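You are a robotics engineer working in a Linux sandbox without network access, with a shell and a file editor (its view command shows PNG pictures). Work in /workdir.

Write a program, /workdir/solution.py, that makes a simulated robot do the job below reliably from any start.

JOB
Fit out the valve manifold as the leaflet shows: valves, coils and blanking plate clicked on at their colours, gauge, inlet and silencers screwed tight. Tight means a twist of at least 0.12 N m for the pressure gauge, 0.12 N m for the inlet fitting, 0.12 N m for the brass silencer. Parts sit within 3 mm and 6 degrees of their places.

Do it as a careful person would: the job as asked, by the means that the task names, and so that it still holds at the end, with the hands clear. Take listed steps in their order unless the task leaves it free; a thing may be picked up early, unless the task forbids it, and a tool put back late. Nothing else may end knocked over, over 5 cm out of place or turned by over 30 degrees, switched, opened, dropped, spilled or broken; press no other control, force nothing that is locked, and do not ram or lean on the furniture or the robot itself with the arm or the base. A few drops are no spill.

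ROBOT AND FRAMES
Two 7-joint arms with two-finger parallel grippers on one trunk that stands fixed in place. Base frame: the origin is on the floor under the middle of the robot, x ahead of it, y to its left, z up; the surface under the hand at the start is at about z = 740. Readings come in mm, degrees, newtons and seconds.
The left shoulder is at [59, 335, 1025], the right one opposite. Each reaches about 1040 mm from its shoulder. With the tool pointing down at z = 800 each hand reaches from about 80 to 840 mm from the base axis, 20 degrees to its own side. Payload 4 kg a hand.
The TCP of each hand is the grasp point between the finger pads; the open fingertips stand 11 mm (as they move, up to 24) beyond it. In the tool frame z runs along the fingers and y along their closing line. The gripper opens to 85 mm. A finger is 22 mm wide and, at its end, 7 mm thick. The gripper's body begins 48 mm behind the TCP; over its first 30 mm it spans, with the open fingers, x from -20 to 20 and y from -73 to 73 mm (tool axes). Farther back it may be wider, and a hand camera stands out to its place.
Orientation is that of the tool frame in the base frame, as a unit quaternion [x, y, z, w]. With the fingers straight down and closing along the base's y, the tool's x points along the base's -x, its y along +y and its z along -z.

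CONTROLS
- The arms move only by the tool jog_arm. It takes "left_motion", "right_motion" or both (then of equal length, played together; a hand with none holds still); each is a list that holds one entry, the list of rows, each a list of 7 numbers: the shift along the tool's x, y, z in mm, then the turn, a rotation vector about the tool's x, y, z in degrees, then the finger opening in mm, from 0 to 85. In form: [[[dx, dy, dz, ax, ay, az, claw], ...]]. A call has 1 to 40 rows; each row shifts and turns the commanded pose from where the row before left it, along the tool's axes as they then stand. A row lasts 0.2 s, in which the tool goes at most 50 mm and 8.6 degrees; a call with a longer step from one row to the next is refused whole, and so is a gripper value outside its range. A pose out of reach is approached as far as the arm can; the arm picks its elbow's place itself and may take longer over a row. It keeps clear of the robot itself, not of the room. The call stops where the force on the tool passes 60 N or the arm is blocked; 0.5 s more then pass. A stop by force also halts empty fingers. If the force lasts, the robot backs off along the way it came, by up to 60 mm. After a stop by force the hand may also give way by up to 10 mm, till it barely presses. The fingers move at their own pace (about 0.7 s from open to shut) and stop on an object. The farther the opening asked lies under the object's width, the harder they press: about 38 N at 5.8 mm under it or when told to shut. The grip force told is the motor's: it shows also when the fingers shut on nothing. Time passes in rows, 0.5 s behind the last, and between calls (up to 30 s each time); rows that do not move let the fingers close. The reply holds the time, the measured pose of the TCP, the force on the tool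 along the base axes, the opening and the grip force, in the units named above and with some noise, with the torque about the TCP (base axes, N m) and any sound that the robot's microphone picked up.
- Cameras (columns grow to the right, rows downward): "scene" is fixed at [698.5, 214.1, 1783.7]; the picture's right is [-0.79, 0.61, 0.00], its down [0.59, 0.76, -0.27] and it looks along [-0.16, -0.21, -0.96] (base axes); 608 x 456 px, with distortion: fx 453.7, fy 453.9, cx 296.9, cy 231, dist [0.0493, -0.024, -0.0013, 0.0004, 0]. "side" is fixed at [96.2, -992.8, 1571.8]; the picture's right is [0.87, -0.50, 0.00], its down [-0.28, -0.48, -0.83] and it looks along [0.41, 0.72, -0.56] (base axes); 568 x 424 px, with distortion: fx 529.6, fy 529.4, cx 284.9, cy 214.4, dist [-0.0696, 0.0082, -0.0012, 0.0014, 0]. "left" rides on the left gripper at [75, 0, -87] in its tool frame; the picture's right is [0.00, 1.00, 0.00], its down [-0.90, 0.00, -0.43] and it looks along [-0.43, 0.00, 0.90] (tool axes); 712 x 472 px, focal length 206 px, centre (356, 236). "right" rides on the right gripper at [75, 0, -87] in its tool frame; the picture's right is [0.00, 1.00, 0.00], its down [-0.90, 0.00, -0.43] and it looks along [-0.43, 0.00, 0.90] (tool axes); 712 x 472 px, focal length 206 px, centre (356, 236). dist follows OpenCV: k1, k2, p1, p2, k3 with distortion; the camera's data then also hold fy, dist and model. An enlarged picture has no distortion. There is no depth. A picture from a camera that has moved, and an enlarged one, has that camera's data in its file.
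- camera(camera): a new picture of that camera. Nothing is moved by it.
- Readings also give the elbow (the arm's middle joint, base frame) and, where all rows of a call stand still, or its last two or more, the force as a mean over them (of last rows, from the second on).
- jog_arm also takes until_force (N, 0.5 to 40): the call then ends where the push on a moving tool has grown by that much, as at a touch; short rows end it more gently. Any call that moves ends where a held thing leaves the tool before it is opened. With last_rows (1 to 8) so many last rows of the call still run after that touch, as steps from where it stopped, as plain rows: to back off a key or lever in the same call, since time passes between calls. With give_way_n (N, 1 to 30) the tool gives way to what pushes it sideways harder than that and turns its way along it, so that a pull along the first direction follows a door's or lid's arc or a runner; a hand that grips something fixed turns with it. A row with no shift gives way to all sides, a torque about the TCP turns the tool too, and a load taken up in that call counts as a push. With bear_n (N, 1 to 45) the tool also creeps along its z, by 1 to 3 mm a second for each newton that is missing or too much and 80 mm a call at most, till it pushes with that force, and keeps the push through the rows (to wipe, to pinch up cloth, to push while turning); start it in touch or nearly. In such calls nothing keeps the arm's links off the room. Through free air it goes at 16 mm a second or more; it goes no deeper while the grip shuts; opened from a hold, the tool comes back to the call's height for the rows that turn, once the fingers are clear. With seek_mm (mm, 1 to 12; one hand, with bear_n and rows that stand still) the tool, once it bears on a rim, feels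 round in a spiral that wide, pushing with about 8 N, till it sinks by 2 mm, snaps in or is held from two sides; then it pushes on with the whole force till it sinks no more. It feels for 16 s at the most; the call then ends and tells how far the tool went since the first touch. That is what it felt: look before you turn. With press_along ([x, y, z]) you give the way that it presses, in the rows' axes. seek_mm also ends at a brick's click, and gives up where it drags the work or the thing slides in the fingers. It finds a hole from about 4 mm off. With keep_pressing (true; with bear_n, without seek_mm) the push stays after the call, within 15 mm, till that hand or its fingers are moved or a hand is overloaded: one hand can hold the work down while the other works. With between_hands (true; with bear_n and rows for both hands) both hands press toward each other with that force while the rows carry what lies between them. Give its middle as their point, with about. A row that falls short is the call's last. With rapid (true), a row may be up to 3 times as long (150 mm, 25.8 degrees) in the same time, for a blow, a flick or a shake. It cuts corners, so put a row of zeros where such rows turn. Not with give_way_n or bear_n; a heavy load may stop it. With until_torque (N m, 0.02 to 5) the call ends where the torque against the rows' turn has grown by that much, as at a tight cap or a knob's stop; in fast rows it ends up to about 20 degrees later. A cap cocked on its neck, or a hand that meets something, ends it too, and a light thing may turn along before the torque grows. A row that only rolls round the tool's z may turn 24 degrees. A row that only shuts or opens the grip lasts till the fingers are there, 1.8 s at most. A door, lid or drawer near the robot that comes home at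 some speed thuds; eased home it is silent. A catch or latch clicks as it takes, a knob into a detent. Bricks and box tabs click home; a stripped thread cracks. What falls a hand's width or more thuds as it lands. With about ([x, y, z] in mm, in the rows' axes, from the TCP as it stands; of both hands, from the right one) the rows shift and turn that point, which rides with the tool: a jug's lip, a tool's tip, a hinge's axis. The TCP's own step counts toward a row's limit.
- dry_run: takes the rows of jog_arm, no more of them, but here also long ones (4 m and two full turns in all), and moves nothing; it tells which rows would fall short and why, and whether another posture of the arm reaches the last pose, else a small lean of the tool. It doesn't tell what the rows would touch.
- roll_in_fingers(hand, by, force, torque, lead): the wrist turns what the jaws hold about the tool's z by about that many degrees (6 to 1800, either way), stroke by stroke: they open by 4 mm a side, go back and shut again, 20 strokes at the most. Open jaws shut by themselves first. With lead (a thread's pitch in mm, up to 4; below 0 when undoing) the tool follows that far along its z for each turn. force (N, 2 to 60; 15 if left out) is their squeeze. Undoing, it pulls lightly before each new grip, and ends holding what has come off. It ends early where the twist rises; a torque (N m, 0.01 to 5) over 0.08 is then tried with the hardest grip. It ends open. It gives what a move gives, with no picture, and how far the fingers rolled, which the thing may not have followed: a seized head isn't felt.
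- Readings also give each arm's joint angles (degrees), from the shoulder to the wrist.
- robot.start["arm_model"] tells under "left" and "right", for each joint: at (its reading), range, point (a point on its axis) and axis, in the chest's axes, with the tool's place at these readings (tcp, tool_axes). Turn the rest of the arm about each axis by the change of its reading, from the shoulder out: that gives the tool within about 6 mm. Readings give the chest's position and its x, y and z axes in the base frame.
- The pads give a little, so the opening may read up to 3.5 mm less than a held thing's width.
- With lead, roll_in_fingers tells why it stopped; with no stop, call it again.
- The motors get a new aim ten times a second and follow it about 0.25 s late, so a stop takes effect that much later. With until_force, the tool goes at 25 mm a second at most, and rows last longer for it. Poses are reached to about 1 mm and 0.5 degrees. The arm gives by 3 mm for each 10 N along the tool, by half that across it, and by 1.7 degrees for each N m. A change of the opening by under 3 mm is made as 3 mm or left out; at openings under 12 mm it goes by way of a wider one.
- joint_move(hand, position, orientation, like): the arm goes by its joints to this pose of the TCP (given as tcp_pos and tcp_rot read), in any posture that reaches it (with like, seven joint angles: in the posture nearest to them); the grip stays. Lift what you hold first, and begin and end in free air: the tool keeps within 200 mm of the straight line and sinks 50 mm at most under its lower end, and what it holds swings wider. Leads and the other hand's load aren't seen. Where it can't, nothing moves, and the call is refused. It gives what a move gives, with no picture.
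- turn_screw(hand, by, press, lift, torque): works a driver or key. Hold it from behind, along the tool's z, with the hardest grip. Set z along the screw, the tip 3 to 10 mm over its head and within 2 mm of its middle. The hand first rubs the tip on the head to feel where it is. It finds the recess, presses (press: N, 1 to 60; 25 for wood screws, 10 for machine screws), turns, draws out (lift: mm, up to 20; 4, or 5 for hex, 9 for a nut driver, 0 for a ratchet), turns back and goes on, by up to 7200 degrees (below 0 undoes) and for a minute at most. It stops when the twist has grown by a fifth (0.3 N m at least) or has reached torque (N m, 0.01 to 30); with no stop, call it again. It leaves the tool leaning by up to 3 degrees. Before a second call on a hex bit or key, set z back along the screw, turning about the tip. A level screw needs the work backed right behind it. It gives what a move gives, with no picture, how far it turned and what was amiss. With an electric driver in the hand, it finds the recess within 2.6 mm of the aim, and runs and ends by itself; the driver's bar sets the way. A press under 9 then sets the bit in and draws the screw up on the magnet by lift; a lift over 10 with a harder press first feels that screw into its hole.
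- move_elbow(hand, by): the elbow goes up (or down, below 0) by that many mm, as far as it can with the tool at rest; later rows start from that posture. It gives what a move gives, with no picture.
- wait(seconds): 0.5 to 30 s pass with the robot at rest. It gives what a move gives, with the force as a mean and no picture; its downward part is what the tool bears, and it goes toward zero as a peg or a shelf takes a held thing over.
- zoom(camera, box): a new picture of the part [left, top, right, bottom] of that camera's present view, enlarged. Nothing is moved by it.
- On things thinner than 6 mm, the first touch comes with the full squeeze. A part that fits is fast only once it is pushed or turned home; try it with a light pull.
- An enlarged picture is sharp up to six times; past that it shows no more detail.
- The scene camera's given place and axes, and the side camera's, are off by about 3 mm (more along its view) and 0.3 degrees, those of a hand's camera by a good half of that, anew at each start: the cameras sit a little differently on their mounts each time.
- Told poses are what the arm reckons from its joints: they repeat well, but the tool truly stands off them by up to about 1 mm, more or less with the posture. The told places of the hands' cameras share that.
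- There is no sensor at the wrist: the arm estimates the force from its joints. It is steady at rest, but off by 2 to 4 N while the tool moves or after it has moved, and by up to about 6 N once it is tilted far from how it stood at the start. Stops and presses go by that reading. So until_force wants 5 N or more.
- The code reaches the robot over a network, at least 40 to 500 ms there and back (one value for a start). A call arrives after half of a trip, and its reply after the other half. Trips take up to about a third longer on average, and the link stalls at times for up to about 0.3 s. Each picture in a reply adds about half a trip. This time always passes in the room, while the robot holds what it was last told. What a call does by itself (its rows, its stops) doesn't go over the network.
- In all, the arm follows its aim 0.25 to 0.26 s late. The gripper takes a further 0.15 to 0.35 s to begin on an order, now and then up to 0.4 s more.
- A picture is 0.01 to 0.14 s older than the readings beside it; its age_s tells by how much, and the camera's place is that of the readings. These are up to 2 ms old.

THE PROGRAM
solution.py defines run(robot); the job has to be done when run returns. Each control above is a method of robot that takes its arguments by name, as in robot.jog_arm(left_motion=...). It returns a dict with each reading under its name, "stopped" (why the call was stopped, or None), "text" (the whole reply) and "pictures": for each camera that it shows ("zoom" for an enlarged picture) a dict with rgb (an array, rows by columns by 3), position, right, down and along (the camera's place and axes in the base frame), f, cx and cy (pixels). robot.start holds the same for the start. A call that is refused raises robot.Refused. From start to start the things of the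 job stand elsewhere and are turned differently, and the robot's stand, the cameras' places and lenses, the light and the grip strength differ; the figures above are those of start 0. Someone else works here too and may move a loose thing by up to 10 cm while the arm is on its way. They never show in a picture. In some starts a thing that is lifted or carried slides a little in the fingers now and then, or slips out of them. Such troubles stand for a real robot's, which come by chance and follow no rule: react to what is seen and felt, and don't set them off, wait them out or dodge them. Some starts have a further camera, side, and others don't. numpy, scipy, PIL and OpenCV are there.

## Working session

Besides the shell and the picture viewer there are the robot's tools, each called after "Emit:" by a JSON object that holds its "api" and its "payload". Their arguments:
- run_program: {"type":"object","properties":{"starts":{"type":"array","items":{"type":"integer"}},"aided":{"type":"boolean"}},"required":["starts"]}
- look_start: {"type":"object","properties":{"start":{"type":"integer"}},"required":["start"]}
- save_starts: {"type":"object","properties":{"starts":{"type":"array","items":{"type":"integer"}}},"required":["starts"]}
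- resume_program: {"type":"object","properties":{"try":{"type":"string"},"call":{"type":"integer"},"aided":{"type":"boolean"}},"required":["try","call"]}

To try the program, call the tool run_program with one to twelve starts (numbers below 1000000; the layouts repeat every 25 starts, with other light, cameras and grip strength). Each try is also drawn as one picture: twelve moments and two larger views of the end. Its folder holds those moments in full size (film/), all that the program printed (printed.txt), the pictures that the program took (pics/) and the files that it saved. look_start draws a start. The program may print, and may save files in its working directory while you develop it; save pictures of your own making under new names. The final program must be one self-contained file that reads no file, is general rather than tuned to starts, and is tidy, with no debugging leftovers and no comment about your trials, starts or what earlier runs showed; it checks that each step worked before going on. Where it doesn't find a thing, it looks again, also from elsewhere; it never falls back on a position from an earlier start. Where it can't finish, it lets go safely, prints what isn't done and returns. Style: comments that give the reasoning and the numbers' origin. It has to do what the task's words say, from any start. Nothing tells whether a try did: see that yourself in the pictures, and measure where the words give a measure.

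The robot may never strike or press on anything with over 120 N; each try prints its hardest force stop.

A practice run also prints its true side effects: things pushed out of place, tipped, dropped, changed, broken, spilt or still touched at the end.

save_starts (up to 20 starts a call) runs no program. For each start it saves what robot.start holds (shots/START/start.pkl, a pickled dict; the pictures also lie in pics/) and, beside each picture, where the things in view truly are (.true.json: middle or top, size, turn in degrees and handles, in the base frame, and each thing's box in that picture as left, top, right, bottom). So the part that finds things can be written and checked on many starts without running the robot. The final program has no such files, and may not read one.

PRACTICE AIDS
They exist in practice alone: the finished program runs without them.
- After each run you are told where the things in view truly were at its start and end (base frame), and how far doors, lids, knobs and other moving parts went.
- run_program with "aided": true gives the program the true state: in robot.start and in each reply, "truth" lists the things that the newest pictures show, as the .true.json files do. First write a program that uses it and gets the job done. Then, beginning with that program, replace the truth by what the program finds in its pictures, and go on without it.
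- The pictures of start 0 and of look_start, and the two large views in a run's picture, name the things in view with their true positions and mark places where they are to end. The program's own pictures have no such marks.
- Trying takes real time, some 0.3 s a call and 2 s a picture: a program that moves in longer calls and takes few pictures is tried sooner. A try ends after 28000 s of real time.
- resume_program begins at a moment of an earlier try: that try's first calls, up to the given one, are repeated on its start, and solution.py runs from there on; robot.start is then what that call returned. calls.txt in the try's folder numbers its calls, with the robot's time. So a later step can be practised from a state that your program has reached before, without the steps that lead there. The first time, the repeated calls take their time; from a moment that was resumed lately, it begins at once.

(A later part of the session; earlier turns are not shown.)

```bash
                    self.fasten(part)
                    print(f"{part.name}: done")
                    return
                self.carry(part)
            except Setback as setback:
                print(f"{part.name}: {setback}")

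    def run(self):
        self.find_fixtures()
        for part in self.parts:
            if not part.fast and (part.base is None or part.base.fast):
                self.mount(part)
        for arm in self.arms:
            self.park(arm)


def run(robot):
    job = Job(robot)
    job.run()
    missing = [part.name for part in job.parts if not part.fast]
    print("Not done: " + ", ".join(missing) if missing else "The manifold is fitted out.")
E
sed -i 's/^HOLDER = Shape/HOLDER_HOLES = list(product((35, -35), (31, -31)))\nHOLDER = Shape/; s/for at in product((35, -35), (31, -31)))\])/for at in HOLDER_HOLES)])/' src/b_shapes.py
cat > dev/t5.py <<'E'
import sys; sys.path.insert(0,'/workdir/dev')
from core import *
from data import logs
import pickle,time
L=logs(); F=pickle.load(open('/workdir/v/fits.pkl','rb'))
exec(open('/workdir/src/f_job.py').read())
class R: start=pickle.load(open('/workdir/shots/0/start.pkl','rb'))
MAN={0:(617,-70),1:(567,-20),2:(617,-120),3:(617,-20),4:(617,-70),5:(617,-20),7:(617,-120),8:(567,-20),9:(617,-120)}
def lean(T): return '%2.0f%s'%(np.degrees(np.arccos(min(1,-T[2,2]))),'^' if T[2,0]>0.1 else 'v' if T[2,0]<-0.1 else ' ')
for n in map(int,sys.argv[1:]):
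    J=Job(R); J.manifold=shift(*MAN[n],740); J.fixtures=[(MANIFOLD,J.manifold),(HOLDER,J.manifold@shift(-20,300,0))]
    J.keep_out=[(Shape("white",[solid("white", oblong(600, 900), 0, 25 * (k + 1), (235 + 297 + 8 * k, 0)) for k in range(12)]),J.manifold)]
    fits=[(k.split('_')[1],pl) for m,k,pl,*_ in F if m==n]
    for p in J.parts:
        i=[i for i,(k,pl) in enumerate(fits) if k==p.name or ('silencer' in k and 'silencer' in p.name)][0]; p.place=fits.pop(i)[1]
    t0=time.time()
    for p in J.parts:
        line='%d %-14s'%(n,p.name)
        for _ in range(4):
            try:
                pl=Planner(J.arms,J.relief(p),p.shape,shift(0,0,p.proud)@J.seat(p),[]); s=pl.first_step(p.place)
            except Setback as e: line+=' FAIL'; break
            T2=s.target@inv(s.held); i=np.argmin(abs(pl.tools-inv(s.held)).sum((1,2)))
            line+=' | %s w%.0f+%d c%.2f %s>%s st %.1f,%.1f'%(s.arm.side[0],s.width,s.slack,pl.own_cost[i],lean(s.tool),lean(T2),s.arm.strain(shift(0,0,90)@s.tool),s.arm.strain(shift(0,0,90)@T2))
            p.place=s.target
            if s.final: break
            line+=' @%d,%d'%tuple(s.target[:2,3])
        p.place=J.seat(p); print(line)
    print('time',time.time()-t0)
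E
python dev/t5.py 0 8 9
```

```text
0 rear silencer  | r w24+8 c0.10 22v>22v st 0.0,0.0 @419,-171 | r w24+16 c0.10 45v>52^ st 0.0,0.0
0 front silencer FAIL
0 inlet fitting  | r w25+16 c0.10 45v>45^ st 0.1,0.0
0 pressure gauge | l w40+16 c0.00  0 > 0  st 0.0,0.0
0 red valve      | l w64+8 c0.15 37^>52v st 0.0,0.0 @450,0 | r w64+16 c0.00  0 > 0  st 0.0,0.0
0 yellow valve   | r w64+16 c0.05 38v>52^ st 0.3,0.0
0 green valve    | l w64+16 c0.00 23^>22^ st 0.0,0.0 @415,-215 | r w64+16 c0.05 38v>52^ st 0.0,0.0
0 blanking plate | r w64+16 c0.05 23^>22^ st 0.0,0.0
0 red coil       | r w24+16 c0.00  8^> 8^ st 0.0,0.0
0 yellow coil    | r w24+16 c0.00  8^> 7^ st 0.0,0.0
0 green coil     | r w24+16 c0.00  0 > 0  st 0.0,0.0
time 14.671213388442993
8 rear silencer  | r w24+16 c0.00  0 > 0  st 0.0,0.0 @399,208 | r w24+16 c0.10 45v>52^ st 0.0,0.0
8 front silencer | l w24+16 c0.10 30v>30v st 0.0,0.0 @410,211 | l w24+16 c0.10 45v>52^ st 0.0,0.0
8 inlet fitting  | r w25+16 c0.05 38v>52^ st 0.0,0.0
8 pressure gauge | l w40+16 c0.00  0 > 0  st 0.0,0.0
8 red valve      | r w64+16 c0.00 22v>23v st 0.1,0.0 @405,-164 | r w64+16 c0.05 37v>52^ st 0.0,0.0
8 yellow valve   | r w64+16 c0.00  0 > 0  st 0.0,0.0 @395,215 | r w64+16 c0.05 45v>45^ st 0.0,0.0
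8 green valve    | r w64+16 c0.05 45v>45^ st 0.0,0.0
8 blanking plate | r w64+16 c0.00  8^> 8^ st 0.3,0.0
8 red coil       | r w24+16 c0.00  7^> 7^ st 0.0,0.0
8 yellow coil    | l w24+16 c0.00  0 > 0  st 0.0,0.0
8 green coil     | r w24+16 c0.00 15^>15^ st 0.0,0.0
time 11.943651914596558
9 rear silencer  | r w24+16 c0.10 45v>52^ st 0.4,0.0
9 front silencer | r w24+16 c0.10 45v>52^ st 0.0,0.0
9 inlet fitting  | r w25+16 c0.05 38v>52^ st 0.0,0.0
9 pressure gauge | l w40+16 c0.00  7^> 8^ st 0.0,0.0
9 red valve      | r w64+8 c0.15 15v>15v st 0.0,0.0 @435,25 | r w64+16 c0.05 45v>45^ st 0.0,0.0
9 yellow valve   | r w64+16 c0.00 15v>15v st 0.0,0.0 @435,25 | r w64+16 c0.05 45v>45^ st 0.0,0.0
9 green valve    | r w64+16 c0.00 22^>22^ st 0.0,0.0 @435,225 | r w64+16 c0.05 45v>45^ st 0.0,0.0
9 blanking plate | r w64+8 c0.00 15^>15^ st 0.3,0.0
9 red coil       | r w24+16 c0.00  0 > 0  st 0.0,0.0
9 yellow coil    | r w24+16 c0.00  0 > 0  st 0.0,0.0
9 green coil     | r w24+16 c0.00  7^> 7^ st 0.0,0.0
time 11.81347107887268
```

```bash
cd /workdir; ls -la . src dev; wc -l src/*; cat src/a_head.py src/b_shapes.py
```

```text
.:
total 44
drwxr-xr-x  9 agent agent 4096 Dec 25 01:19 .
drwxr-xr-x 22 root  root  4096 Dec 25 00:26 ..
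drwxr-xr-x  2 agent agent 4096 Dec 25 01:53 dev
drwxr-xr-x  2 agent agent 4096 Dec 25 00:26 pics
drwxr-xr-x 31 agent agent 4096 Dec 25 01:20 runs
drwxr-xr-x 15 agent agent 4096 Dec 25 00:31 shots
-rw-r--r--  1 agent agent 7259 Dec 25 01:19 solution.py
drwxr-xr-x  2 agent agent 4096 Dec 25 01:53 src
drwxr-xr-x  3 agent agent 4096 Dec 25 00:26 start0
drwxr-xr-x  2 agent agent 4096 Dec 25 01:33 v

dev:
total 76
drwxr-xr-x 2 agent agent 4096 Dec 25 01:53 .
drwxr-xr-x 9 agent agent 4096 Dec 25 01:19 ..
-rw-r--r-- 1 agent agent 1863 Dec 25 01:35 b2.py
-rw-r--r-- 1 agent agent 3854 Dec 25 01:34 bundle.py
-rw-r--r-- 1 agent agent 1415 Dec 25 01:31 core.py
-rw-r--r-- 1 agent agent  246 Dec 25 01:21 data.py
-rw-r--r-- 1 agent agent 2159 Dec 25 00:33 lib0.py
-rw-r--r-- 1 agent agent 5964 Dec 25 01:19 lib1.py
-rw-r--r-- 1 agent agent 1351 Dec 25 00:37 meas.py
-rw-r--r-- 1 agent agent 1470 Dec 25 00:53 model.py
-rw-r--r-- 1 agent agent  707 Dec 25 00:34 mont.py
-rw-r--r-- 1 agent agent  527 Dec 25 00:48 showlog.py
-rw-r--r-- 1 agent agent  411 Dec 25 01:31 t0.py
-rw-r--r-- 1 agent agent  647 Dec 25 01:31 t1.py
-rw-r--r-- 1 agent agent 1782 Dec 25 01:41 t2.py
-rw-r--r-- 1 agent agent 1828 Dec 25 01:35 t3.py
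-rw-r--r-- 1 agent agent 1728 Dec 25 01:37 t4.py
-rw-r--r-- 1 agent agent 1765 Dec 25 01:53 t5.py

src:
total 88
drwxr-xr-x 2 agent agent  4096 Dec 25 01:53 .
drwxr-xr-x 9 agent agent  4096 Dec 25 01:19 ..
-rw-r--r-- 1 agent agent  1709 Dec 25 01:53 a_head.py
-rw-r--r-- 1 agent agent  8355 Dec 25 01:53 b_shapes.py
-rw-r--r-- 1 agent agent 12446 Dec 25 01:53 c_see.py
-rw-r--r-- 1 agent agent 10194 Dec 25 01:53 d_arm.py
-rw-r--r-- 1 agent agent  9149 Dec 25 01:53 e_plan.py
-rw-r--r-- 1 agent agent 23072 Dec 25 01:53 f_job.py
   63 src/a_head.py
  177 src/b_shapes.py
  226 src/c_see.py
  199 src/d_arm.py
  173 src/e_plan.py
  475 src/f_job.py
 1313 total
"""Fit out the valve manifold.

Each part is found in the hand cameras' pictures by matching a small solid model, carried to its
seat (by way of a free spot on the table where it has to be turned or handed over), and then
screwed tight or pressed until it clicks. Lengths are in mm, angles in degrees, forces in N.
"""
from dataclasses import dataclass
from functools import cache
from itertools import product

import cv2
import numpy as np
from scipy.spatial.transform import Rotation

X, Y, Z = np.eye(3)
inv, norm = np.linalg.inv, np.linalg.norm


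class Setback(Exception):
    """A step did not work out; the hand is empty and the step may be tried again."""


# ------------------------------------------------------------------ poses, as 4 x 4 matrices

def unit(v):
    return np.asarray(v, float) / norm(v, axis=-1, keepdims=True)


def pose(axes=np.eye(3), place=(0, 0, 0)):
    matrix = np.eye(4)
    matrix[:3, :3], matrix[:3, 3] = axes, place
    return matrix


def shift(*by):
    return pose(place=np.ravel(by))


def turn(vector):
    return pose(Rotation.from_rotvec(vector, degrees=True).as_matrix())


def turn_of(matrix):
    return Rotation.from_matrix(matrix[..., :3, :3]).as_rotvec(degrees=True)


def swing(source, target):
    """The shortest turn that takes one direction to another."""
    return pose(Rotation.align_vectors([target], [source])[0].as_matrix())


def about(point, motion):
    return shift(point) @ motion @ shift(-np.asarray(point))


def apply(matrix, points):
    return np.asarray(points, float) @ matrix[:3, :3].T + matrix[:3, 3]


def gap(a, b):
    """Distance and angle between two poses."""
    return norm(a[:3, 3] - b[:3, 3]), norm(turn_of(inv(a) @ b))


# ------------------------------------------------------------------ what things look like

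# Mean and spread of (log red/green, log blue/green, log brightness), all taken relative to the
# table top, which cancels a camera's colour cast. Sampled from hand-camera pictures.
COLOURS = {
    "table": ((0.00, 0.00, -0.10), (0.02, 0.02, 0.22)),
    "grey": ((0.05, -0.03, -0.12), (0.03, 0.03, 0.28)),
    "white": ((0.08, -0.08, 0.18), (0.03, 0.03, 0.20)),
    "dark": ((0.05, -0.01, -0.55), (0.03, 0.03, 0.17)),
    "black": ((0.03, -0.01, -1.05), (0.05, 0.05, 0.22)),
    "red": ((1.03, 0.00, 0.00), (0.20, 0.05, 0.30)),
    "yellow": ((0.26, -1.12, 0.10), (0.04, 0.22, 0.30)),
    "green": ((-0.63, -0.43, -0.36), (0.15, 0.10, 0.25)),
    "blue": ((-0.32, 0.48, -0.25), (0.11, 0.09, 0.22)),
    "brass": ((0.20, -0.48, -0.15), (0.045, 0.10, 0.30)),
    "brown": ((0.31, -0.52, -0.38), (0.035, 0.07, 0.17)),
}
INDEX = {name: i for i, name in enumerate(COLOURS)}


def oblong(length, width, bevel=0.0):
    corners = [(length / 2 - bevel, width / 2), (length / 2, width / 2 - bevel)]
    return np.vstack([np.multiply(corners, signs) for signs in product((1, -1), repeat=2)])


def disc(diameter, corners=24):
    angles = np.arange(corners) * 2 * np.pi / corners
    return np.c_[np.cos(angles), np.sin(angles)] * diameter / 2


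def hexagon(flats):
    return disc(flats / np.cos(np.pi / 6), 6)


def solid(colour, section, bottom, top, at=(0, 0), taper=1.0, bevel=0.0):
    """A convex prism along z, as its colour and its corners."""
    inset = 1 - bevel / np.abs(section).max(0)
    rings = [(bottom, inset), (bottom + bevel, 1), (top - bevel, taper), (top, taper * inset)]
    return INDEX[colour], np.unique(np.vstack(
        [np.c_[section * scale + at, np.full(len(section), z)] for z, scale in rings]), axis=0)


@dataclass
class Grip:
    """A line through a part along which the pads can close on it."""
    point: tuple
    axis: np.ndarray
    width: float
    cost: float = 0.0
    depths: tuple = (6, 4, 2)     # how far the fingertips may pass the line, best first


@dataclass(eq=False)
class Shape:
    key: str                      # the colour by which the thing is first spotted
    solids: list
    steady: tuple = (-Z,)         # what may point down when we put it on the table
    other: tuple = ()             # what else may point down after a fall
    sides: int = 1                # how many turns about z look alike
    grips: tuple = ()

    def __post_init__(self):
        self.corners = np.vstack([corners for _, corners in self.solids])
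        self.height = self.corners[:, 2].max()
        self.middle = Z * self.height / 2
        self.radius = norm(self.corners - self.middle, axis=1).max()
        self.rests = []
        for down in (*self.steady, *self.other):
            laid = swing(down, -Z) @ shift(-self.middle)
            self.rests.append(shift(0, 0, -apply(laid, self.corners)[:, 2].min()) @ laid)


# All sizes were measured in enlarged pictures. A part's origin is under its foot, z is up as
# mounted, and x points to the back of the manifold. A hexagon has its corners along x.
ROUND = 24
PINS = ((-18, 10), (8, 7))        # x and diameter; being unlike, they key valves and plate
STUD = solid("brass", disc(12.7), 0, 9, bevel=1.2)
FOOTPRINT = oblong(64, 22, bevel=0.6)
SOCKETS = [solid("dark", disc(size + 2), 0, 0, (x, 0)) for x, size in PINS]
FLAT = (6, 3, 0, -2)              # on a flat face the tips need not reach the middle

SILENCER = Shape(
    "brown", [STUD, solid("brass", hexagon(21), 9, 21, bevel=0.7),
              solid("brown", disc(18.8), 21, 43, taper=0.8, bevel=0.7)],
    steady=[unit((0, -1, 0.14))], other=[-Z, Z], sides=6,
    grips=[Grip((0, 0, 16), X, 24.2), Grip((0, 0, 16), Y, 21),
           Grip((0, 0, 34), X, 16.6, cost=0.5), Grip((0, 0, 21.5), Z, 43, cost=0.6)])
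INLET = Shape(
    "blue", [STUD, solid("grey", hexagon(22), 9, 25, bevel=0.7),
             solid("blue", disc(18), 25, 33, bevel=0.7)],
    steady=[-Y], other=[-Z, Z], sides=6,
    grips=[Grip((0, 0, 17), X, 25.4), Grip((0, 0, 17), Y, 22), Grip((0, 0, 16.5), Z, 33, cost=0.6)])
GAUGE = Shape(
    "black", [STUD, solid("brass", disc(18), 9, 19), solid("black", disc(40), 19, 39, bevel=1.3),
              solid("white", disc(36.5), 39, 39)],
    steady=[-Z, -Y], other=[Z, unit((0, -1, -0.7))], sides=ROUND, grips=[Grip((0, 0, 29), X, 40)])
PLATE = Shape(
    "black", [solid("black", FOOTPRINT, 0, 16, bevel=0.6),
              solid("white", oblong(10.5, 16.5), 16, 16, (-24, 0))],
    steady=[-Z, Y, -Y], other=[Z],
    grips=[Grip((0, 0, 8), X, 64, depths=FLAT[1:]), Grip((0, 0, 8), Y, 22, 0.1, FLAT[1:]),
           Grip((0, 0, 8), Z, 16, 0.1, FLAT[1:])])


def valve(colour):
    return Shape(
        colour, [solid("grey", FOOTPRINT, 0, 24, bevel=0.5), solid(colour, FOOTPRINT, 24, 30, bevel=0.5),
                 *(solid("blue", disc(10.2), 30, 35, (x, 0), bevel=0.5) for x in (-23, -10)),
                 solid("grey", disc(9), 30, 58, (17, 0), bevel=1.3), *SOCKETS],
        steady=[-Z, Y, -Y], other=[X, -X],
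        grips=[Grip((0, 0, 17), X, 64, depths=FLAT), Grip((0, 0, 17), Y, 22, 0.05, FLAT),
               Grip((-14, 0, 17.5), Z, 35, cost=0.4)])


def coil(colour):
    return Shape(
        colour, [solid("black", disc(24), 0, 14, bevel=0.5), solid(colour, disc(24), 14, 26, bevel=0.5)],
        steady=[-Z, -Y], other=[Z], sides=ROUND, grips=[Grip((0, 0, 15), X, 24)])


# The manifold's origin is on the table under its middle; x points back and y to the left.
DECK = 28
STATIONS = {"red": 30, "yellow": -10, "green": -50, "black": -90}
PORTS = {"inlet": (0, 155), "gauge": (0, 95), "rear": (26, -148), "front": (-26, -148)}
MANIFOLD = Shape("red", [
    solid("grey", oblong(95, 360), 0, DECK, bevel=1.2),
    *(solid("grey", oblong(24, 22), 0, 4, (0, y)) for y in (-191, 191)),
    *(solid("grey", disc(8), 4, 7, (0, y)) for y in (-191, 191)),
    *(solid("dark", disc(15.4), DECK, DECK, at) for at in PORTS.values()),
    *(solid(colour, oblong(11, 22), DECK, DECK, (-40.5, y)) for colour, y in STATIONS.items()),
    *(solid("brass", disc(size), DECK - 1.2, DECK + 7.8, (x, y), bevel=1.2)
      for y in STATIONS.values() for x, size in PINS)])
HOLDER_HOLES = list(product((35, -35), (31, -31)))
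HOLDER = Shape("dark", [
    solid("dark", oblong(110, 100), 0, 16.5),
    *(solid("dark", oblong(24, 22), 0, 4, (0, y)) for y in (-61, 61)),
    *(solid("grey", disc(8), 4, 7, (0, y)) for y in (-61, 61)),
    *(solid("black", disc(15), 16.5, 16.5, at) for at in HOLDER_HOLES)])


def tip(opening):
    """How far the fingertips stand beyond the TCP: they swing on links 57 mm long."""
    return np.sqrt(57.15 ** 2 - (opening / 2 - 4.9) ** 2) - 32.2


def pads(opening):
    """The two pads in the tool frame: 22 x 37 x 7.5 with the front corners rounded."""
    rounding = 5.0
    face = [(side * (11 - rounding + rounding * np.cos(a)), rounding * (np.sin(a) - 1))
            for side in (1, -1) for a in np.radians(range(0, 91, 15))] + [(11, -37), (-11, -37)]
    return Shape("black", [
        (INDEX["black"], np.array([(x, side * (opening / 2 + y), tip(opening) + z)
                                   for x, z in face for y in (0, 7.5)])) for side in (1, -1)])


def hand_boxes(width, opening):
    """Boxes (tool frame, lowest and highest corner) round the hand as it shuts from `opening`.

    The first four are the fingers; sizes are from the robot's data and from pictures of the hand.
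    """
    front, knuckle, inner, outer = tip(width), tip(opening) - 38, width / 2, opening / 2
    pairs = [((-11, inner, front - 6.5), (11, outer + 7.5, front)),
             ((-11, inner, knuckle), (11, outer + 13.5, front - 6.5)),
             ((-19, inner + 2, -48), (19, outer + 33, knuckle))]
    boxes = [np.sort(np.multiply(box, (1, side, 1)), axis=0) for box in pairs for side in (1, -1)]
    return boxes + [np.array(box) for box in (
        ((-20, -75, -100), (20, 75, -48)),        # links
        ((-57, -15, -130), (98, 15, -87)),        # camera and connector
        ((-46, -46, -330), (46, 46, -100)))]      # wrist


def hand_shape(opening):
    """What of the hand can be in its own camera's way."""
    return Shape("black", [(INDEX["black"], np.array(list(product(*box.T))))
                           for box in hand_boxes(opening, opening)[:7]])
```

```bash
cd /workdir; cat src/c_see.py
```

```text
# ------------------------------------------------------------------ seeing

class Picture:
    """A picture, its camera, and how well each pixel suits each of the COLOURS."""

    def __init__(self, rgb, eye, focal, centre, tint):
        self.rgb, self.eye, self.focal, self.centre, self.tint = rgb, eye, focal, centre, tint
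        self.smooth = cv2.GaussianBlur(rgb.astype(np.float32), (0, 0), 0.8)
        # The offset keeps the grain of black things from reading as colour.
        logs = np.log((self.smooth + 20) / (tint + 20)).astype(np.float32)
        bright = logs.max(2)
        # The table or the manifold always fills the brighter part of a picture.
        self.features = np.dstack([logs[..., 0] - logs[..., 1], logs[..., 2] - logs[..., 1],
                                   bright - np.percentile(bright[::4, ::4], 75)])
        misfit = [np.square((self.features - np.float32(mean)) / np.float32(spread)).sum(2)
                  for mean, spread in COLOURS.values()]
        self.suits = 1 / (1 + np.square(np.array(misfit) / 6))

    def shrunk(self, by):
        size = np.maximum(np.rint(np.array(self.rgb.shape[1::-1]) * by), 1).astype(int)
        rgb = cv2.resize(self.rgb, size, interpolation=cv2.INTER_AREA)
        return Picture(rgb, self.eye, self.focal * by, (self.centre + 0.5) * by - 0.5, self.tint)

    def project(self, points):
        local = (points - self.eye[:3, 3]) @ self.eye[:3, :3]
        return self.centre + self.focal * local[..., :2] / np.maximum(local[..., 2:], 1.0)

    def on_level(self, pixels, height):
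        slopes = (np.asarray(pixels, float) - self.centre) / self.focal
        rays = slopes @ self.eye[:3, :2].T + self.eye[:3, 2]
        return self.eye[:3, 3] + rays * (height - self.eye[2, 3]) / np.minimum(rays[..., 2:], -0.05)

    def scale(self, point):
        """Pixels to the mm at that point."""
        return self.focal / max((point - self.eye[:3, 3]) @ self.eye[:3, 2], 1.0)

    def shows(self, points, margin=0):
        pixels = self.project(points)
        return ((pixels >= margin) & (pixels <= np.array(self.rgb.shape[1::-1]) - 1 - margin)).all(-1)

    def outlines(self, shape, place):
        """Colour, corners and pixels of each solid's outline, from the hindmost to the foremost."""
        level = apply(inv(place), self.eye[:3, 3])[2]
        found = []
        for colour, corners in shape.solids:
            low, high = corners[:, 2].min(), corners[:, 2].max()
            points = apply(place, corners)
            pixels = self.project(points)
            hull = cv2.convexHull(pixels.astype(np.float32), returnPoints=False)[:, 0]
            depth = max(low - level, level - high, 0), abs(level - (low + high) / 2)
            found.append((depth, colour, points[hull], pixels[hull]))
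        return [entry[1:] for entry in sorted(found, key=lambda entry: entry[0], reverse=True)]

    def paint(self, bodies):
        """The colour that each pixel would have if only these (shape, pose) pairs were there."""
        canvas = np.zeros(self.rgb.shape[:2], np.uint8)
        for shape, place in bodies:
            for colour, _, pixels in self.outlines(shape, place):
                fill(canvas, pixels, colour)
        return canvas


def fill(canvas, polygon, value):
    cv2.fillConvexPoly(canvas, np.rint(np.clip(polygon, -3e4, 3e4) * 8).astype(np.int32), value, shift=3)


def sample(image, pixels, method=cv2.INTER_LINEAR):
    return cv2.remap(image, pixels.astype(np.float32), None, method, borderMode=cv2.BORDER_REPLICATE)


def evidence(picture, known):
    """Per colour and pixel: how much better that colour explains the pixel than what is known."""
    logs = np.log(picture.suits + 0.03)
    explained = np.take_along_axis(logs, picture.paint(known)[None].astype(int), 0)[0]
    return logs - np.maximum(explained, logs[INDEX["table"]])


def match(picture, gains, shape, poses, reach):
    """Slide each pose's drawing by up to `reach` mm; give (score in mm2, pose), best first."""
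    scale = picture.scale(apply(poses[0], shape.middle))
    centre = picture.project(apply(poses[0], shape.middle))
    extent = max(abs(picture.project(apply(place, shape.corners)) - centre).max() for place in poses)
    half, slide = int(min(extent, 200)) + 2, int(reach * scale) + 1
    corner = np.rint(centre).astype(int) - half
    size = 2 * (half + slide)
    move = np.c_[np.eye(2), slide - corner]
    windows = {colour: cv2.warpAffine(gains[colour], move, (size, size)) for colour, _ in shape.solids}
    results = []
    for place in poses:
        drawing = np.zeros((2 * half, 2 * half), np.uint8)
        for colour, _, pixels in picture.outlines(shape, place):
            fill(drawing, pixels - corner, colour)
        scores = sum(cv2.matchTemplate(window, np.float32(drawing == colour), cv2.TM_CCORR)
                     for colour, window in windows.items())
        _, score, _, best = cv2.minMaxLoc(scores)
        middle = apply(place, shape.middle)
        moved = picture.on_level(picture.project(middle) + best - slide, middle[2])
        results.append((score / scale ** 2, shift(moved - middle) @ place))
    return sorted(results, key=lambda result: -result[0])


def edge_points(picture, shape, place, hidden):
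    """Points on the visible outlines, their outward normals, and the colours on either side."""
    outlines = picture.outlines(shape, place)
    owners = np.zeros(picture.rgb.shape[:2], np.uint8)
    spacing = max(4.0, picture.scale(apply(place, shape.middle)))
    points, normals, numbers = [], [], []
    for number, (_, corners, pixels) in enumerate(outlines, 1):
        fill(owners, pixels, number)
        sides = np.roll(pixels, -1, 0) - pixels
        ends = np.r_[0, np.cumsum(norm(sides, axis=1))]
        steps = np.interp(np.arange(spacing / 2, min(ends[-1], 2e4), spacing), ends, range(len(ends)))
        side, share = steps.astype(int), (steps % 1)[:, None]
        points.append(corners[side] * (1 - share) + np.roll(corners, -1, 0)[side] * share)
        normals.append(unit(sides[side, ::-1] * (1, -1)))
        numbers.append(np.full(len(side), number))
    points, normals, numbers = map(np.concatenate, (points, normals, numbers))
    pixels = picture.project(points)
    colours = np.array([INDEX["table"]] + [colour for colour, _, _ in outlines])
    inner, outer = (sample(owners, (pixels + by * normals)[None], cv2.INTER_NEAREST)[0] for by in (-2, 2.5))
    keep = ((inner == numbers) & (outer < numbers) & (colours[inner] != colours[outer])
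            & picture.shows(points, 4) & (sample(hidden, pixels[None], cv2.INTER_NEAREST)[0] == 0))
    return points[keep], normals[keep], colours[inner[keep]], colours[outer[keep]]


def find_edges(picture, points, normals, inner, outer, window):
    """Along each normal, the offset in pixels and the strength of the likeliest edge."""
    offsets = np.arange(-int(window) - 4, int(window) + 5)
    line = picture.project(points)[:, None] + offsets[:, None] * normals[:, None]
    profile = np.sqrt(sample(picture.smooth, line) + 20)
    slope = norm(np.gradient(profile, axis=1), axis=2)
    suits = np.array([sample(layer, line) for layer in picture.suits])
    rows = np.arange(len(points))
    inside = suits[inner, rows]
    # Beyond the thing there may be anything, so it is enough that its own colour ends.
    outside = np.maximum(suits[outer, rows], (1 - inside) * (outer == INDEX["table"])[:, None])
    sides = np.roll(inside, 3, 1) * np.roll(outside, -3, 1)
    peaks = (slope >= np.roll(slope, 1, 1)) & (slope >= np.roll(slope, -1, 1)) & (abs(offsets) <= window + 1)
    strength = np.tanh(slope / 0.25) * np.sqrt(sides) * peaks
    best = (strength * np.exp(-np.square(offsets / window) / 2))[:, 1:-1].argmax(1) + 1
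    before, at, after = (slope[rows, best + k] for k in (-1, 0, 1))
    between = np.clip((after - before) / (2 * (2 * at - before - after) + 1e-6), -0.5, 0.5)
    return offsets[best] + between, strength[rows, best]


def fit(picture, shape, place, spread, covers=(), axes=np.eye(3), reach=4.0):
    """Pull a pose onto the picture's edges; give it and the share of its outline that was found.

    `spread` tells how far the pose may be off: three shifts and three turns along `axes`.
    `covers` are bodies that may hide the thing.
    """
    hidden = cv2.dilate(picture.paint(covers), np.ones((7, 7), np.uint8))
    stiffness = np.diag(1 / np.square(np.maximum(spread, 1e-3)))
    total, quality = np.zeros(6), 0.0
    for share in (1, 1, 0.6, 0.4, 0.25, 0.15, 0.15):
        points, normals, inner, outer = edge_points(picture, shape, place, hidden)
        if len(points) < 10:
            return place, 0.0
        scale = picture.scale(points.mean(0))
        window = max(reach * share * scale, 2.0)
        offsets, strength = find_edges(picture, points, normals, inner, outer, window)
        middle = apply(place, shape.middle)
        motions = [*axes.T, *(np.radians(np.cross(axis, points - middle)) for axis in axes.T)]
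        pixels = picture.project(points)
        slopes = np.array([((picture.project(points + 0.1 * motion) - pixels) * normals).sum(1) / 0.1
                           for motion in motions]).T
        step = np.zeros(6)
        for _ in range(5):
            misses = offsets - slopes @ step
            weights = strength / (1 + np.square(misses / (0.4 * window))) ** 2
            # Neighbouring points err together, so each counts as good to only 0.5 mm.
            weighted = slopes.T * weights / (0.5 * scale) ** 2
            step = np.linalg.solve(weighted @ slopes + stiffness, weighted @ offsets - stiffness @ total)
        total += step
        place = shift(axes @ step[:3]) @ about(middle, turn(axes @ step[3:])) @ place
        quality = np.mean(strength / (1 + (misses / max(0.5 * scale, 1.0)) ** 4))
    return place, quality


def agreement(picture, shape, place, covers=()):
    """How well, from 0 to 1, the pixels have the colours that the shape would give them."""
    drawing = picture.paint([(shape, place)]) * (picture.paint(covers) == 0)
    areas = [picture.suits[colour][drawing == colour] for colour in np.unique(drawing[drawing > 0])]
    # By the root of its area, so that a small label or collar counts too.
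    weights = [np.sqrt(area.size) for area in areas]
    return np.average([area.mean() for area in areas], weights=weights) if areas else 0.0


def blobs(picture, gain, size, most):
    """Pixels at the middles of the strongest patches of a colour, about `size` pixels across."""
    blurred = cv2.GaussianBlur(np.maximum(gain, 0), (0, 0), size / 3)
    highest = cv2.dilate(blurred, np.ones((int(size) * 2 + 1,) * 2))
    rows, columns = np.nonzero((blurred == highest) & (blurred > 0.4))
    return np.c_[columns, rows][np.argsort(-blurred[rows, columns])[:most]]


def resting_guesses(picture, gains, shape, pixel, level, reach):
    """The likeliest ways for the shape to rest on that level near that pixel, best first."""
    guesses = []
    for rest in shape.rests:
        height = apply(rest, shape.middle)[2]
        spot = picture.on_level(pixel, level + height) - Z * height
        upright = abs(rest[2, 2]) > 0.99
        yaws = range(0, 360 // shape.sides if upright else 360, 15 if shape.sides > 1 else 10)
        ranked = match(picture, gains, shape, [shift(spot) @ turn(Z * yaw) @ rest for yaw in yaws], reach)
        # The runner-up is the best of those that point another way.
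        guesses += ranked[:1] + [guess for guess in ranked if gap(guess[1], ranked[0][1])[1] > 50][:1]
    return sorted(guesses, key=lambda guess: -guess[0])


def find_manifold(picture, table):
    """The manifold's pose and how well it fits, starting from its red and green patches."""
    gains = evidence(picture, [])
    reds, greens = (picture.on_level(blobs(picture, gains[INDEX[colour]], 8, 8), table + DECK)
                    for colour in ("red", "green"))
    found = [(0.0, None)]
    for red, green in product(reds, greens):
        if abs(norm(red - green) - (STATIONS["red"] - STATIONS["green"])) < 10:
            left = unit(red - green)
            place = pose(np.c_[np.cross(left, Z), left, Z], red) @ shift(40.5, -STATIONS["red"], -DECK)
            for reach in (8, 4):
                place, quality = fit(picture, MANIFOLD, place, (5, 5, 5, 0, 0, 3), reach=reach)
            found.append((quality * agreement(picture, MANIFOLD, place), place))
    return max(found, key=lambda entry: entry[0])
```

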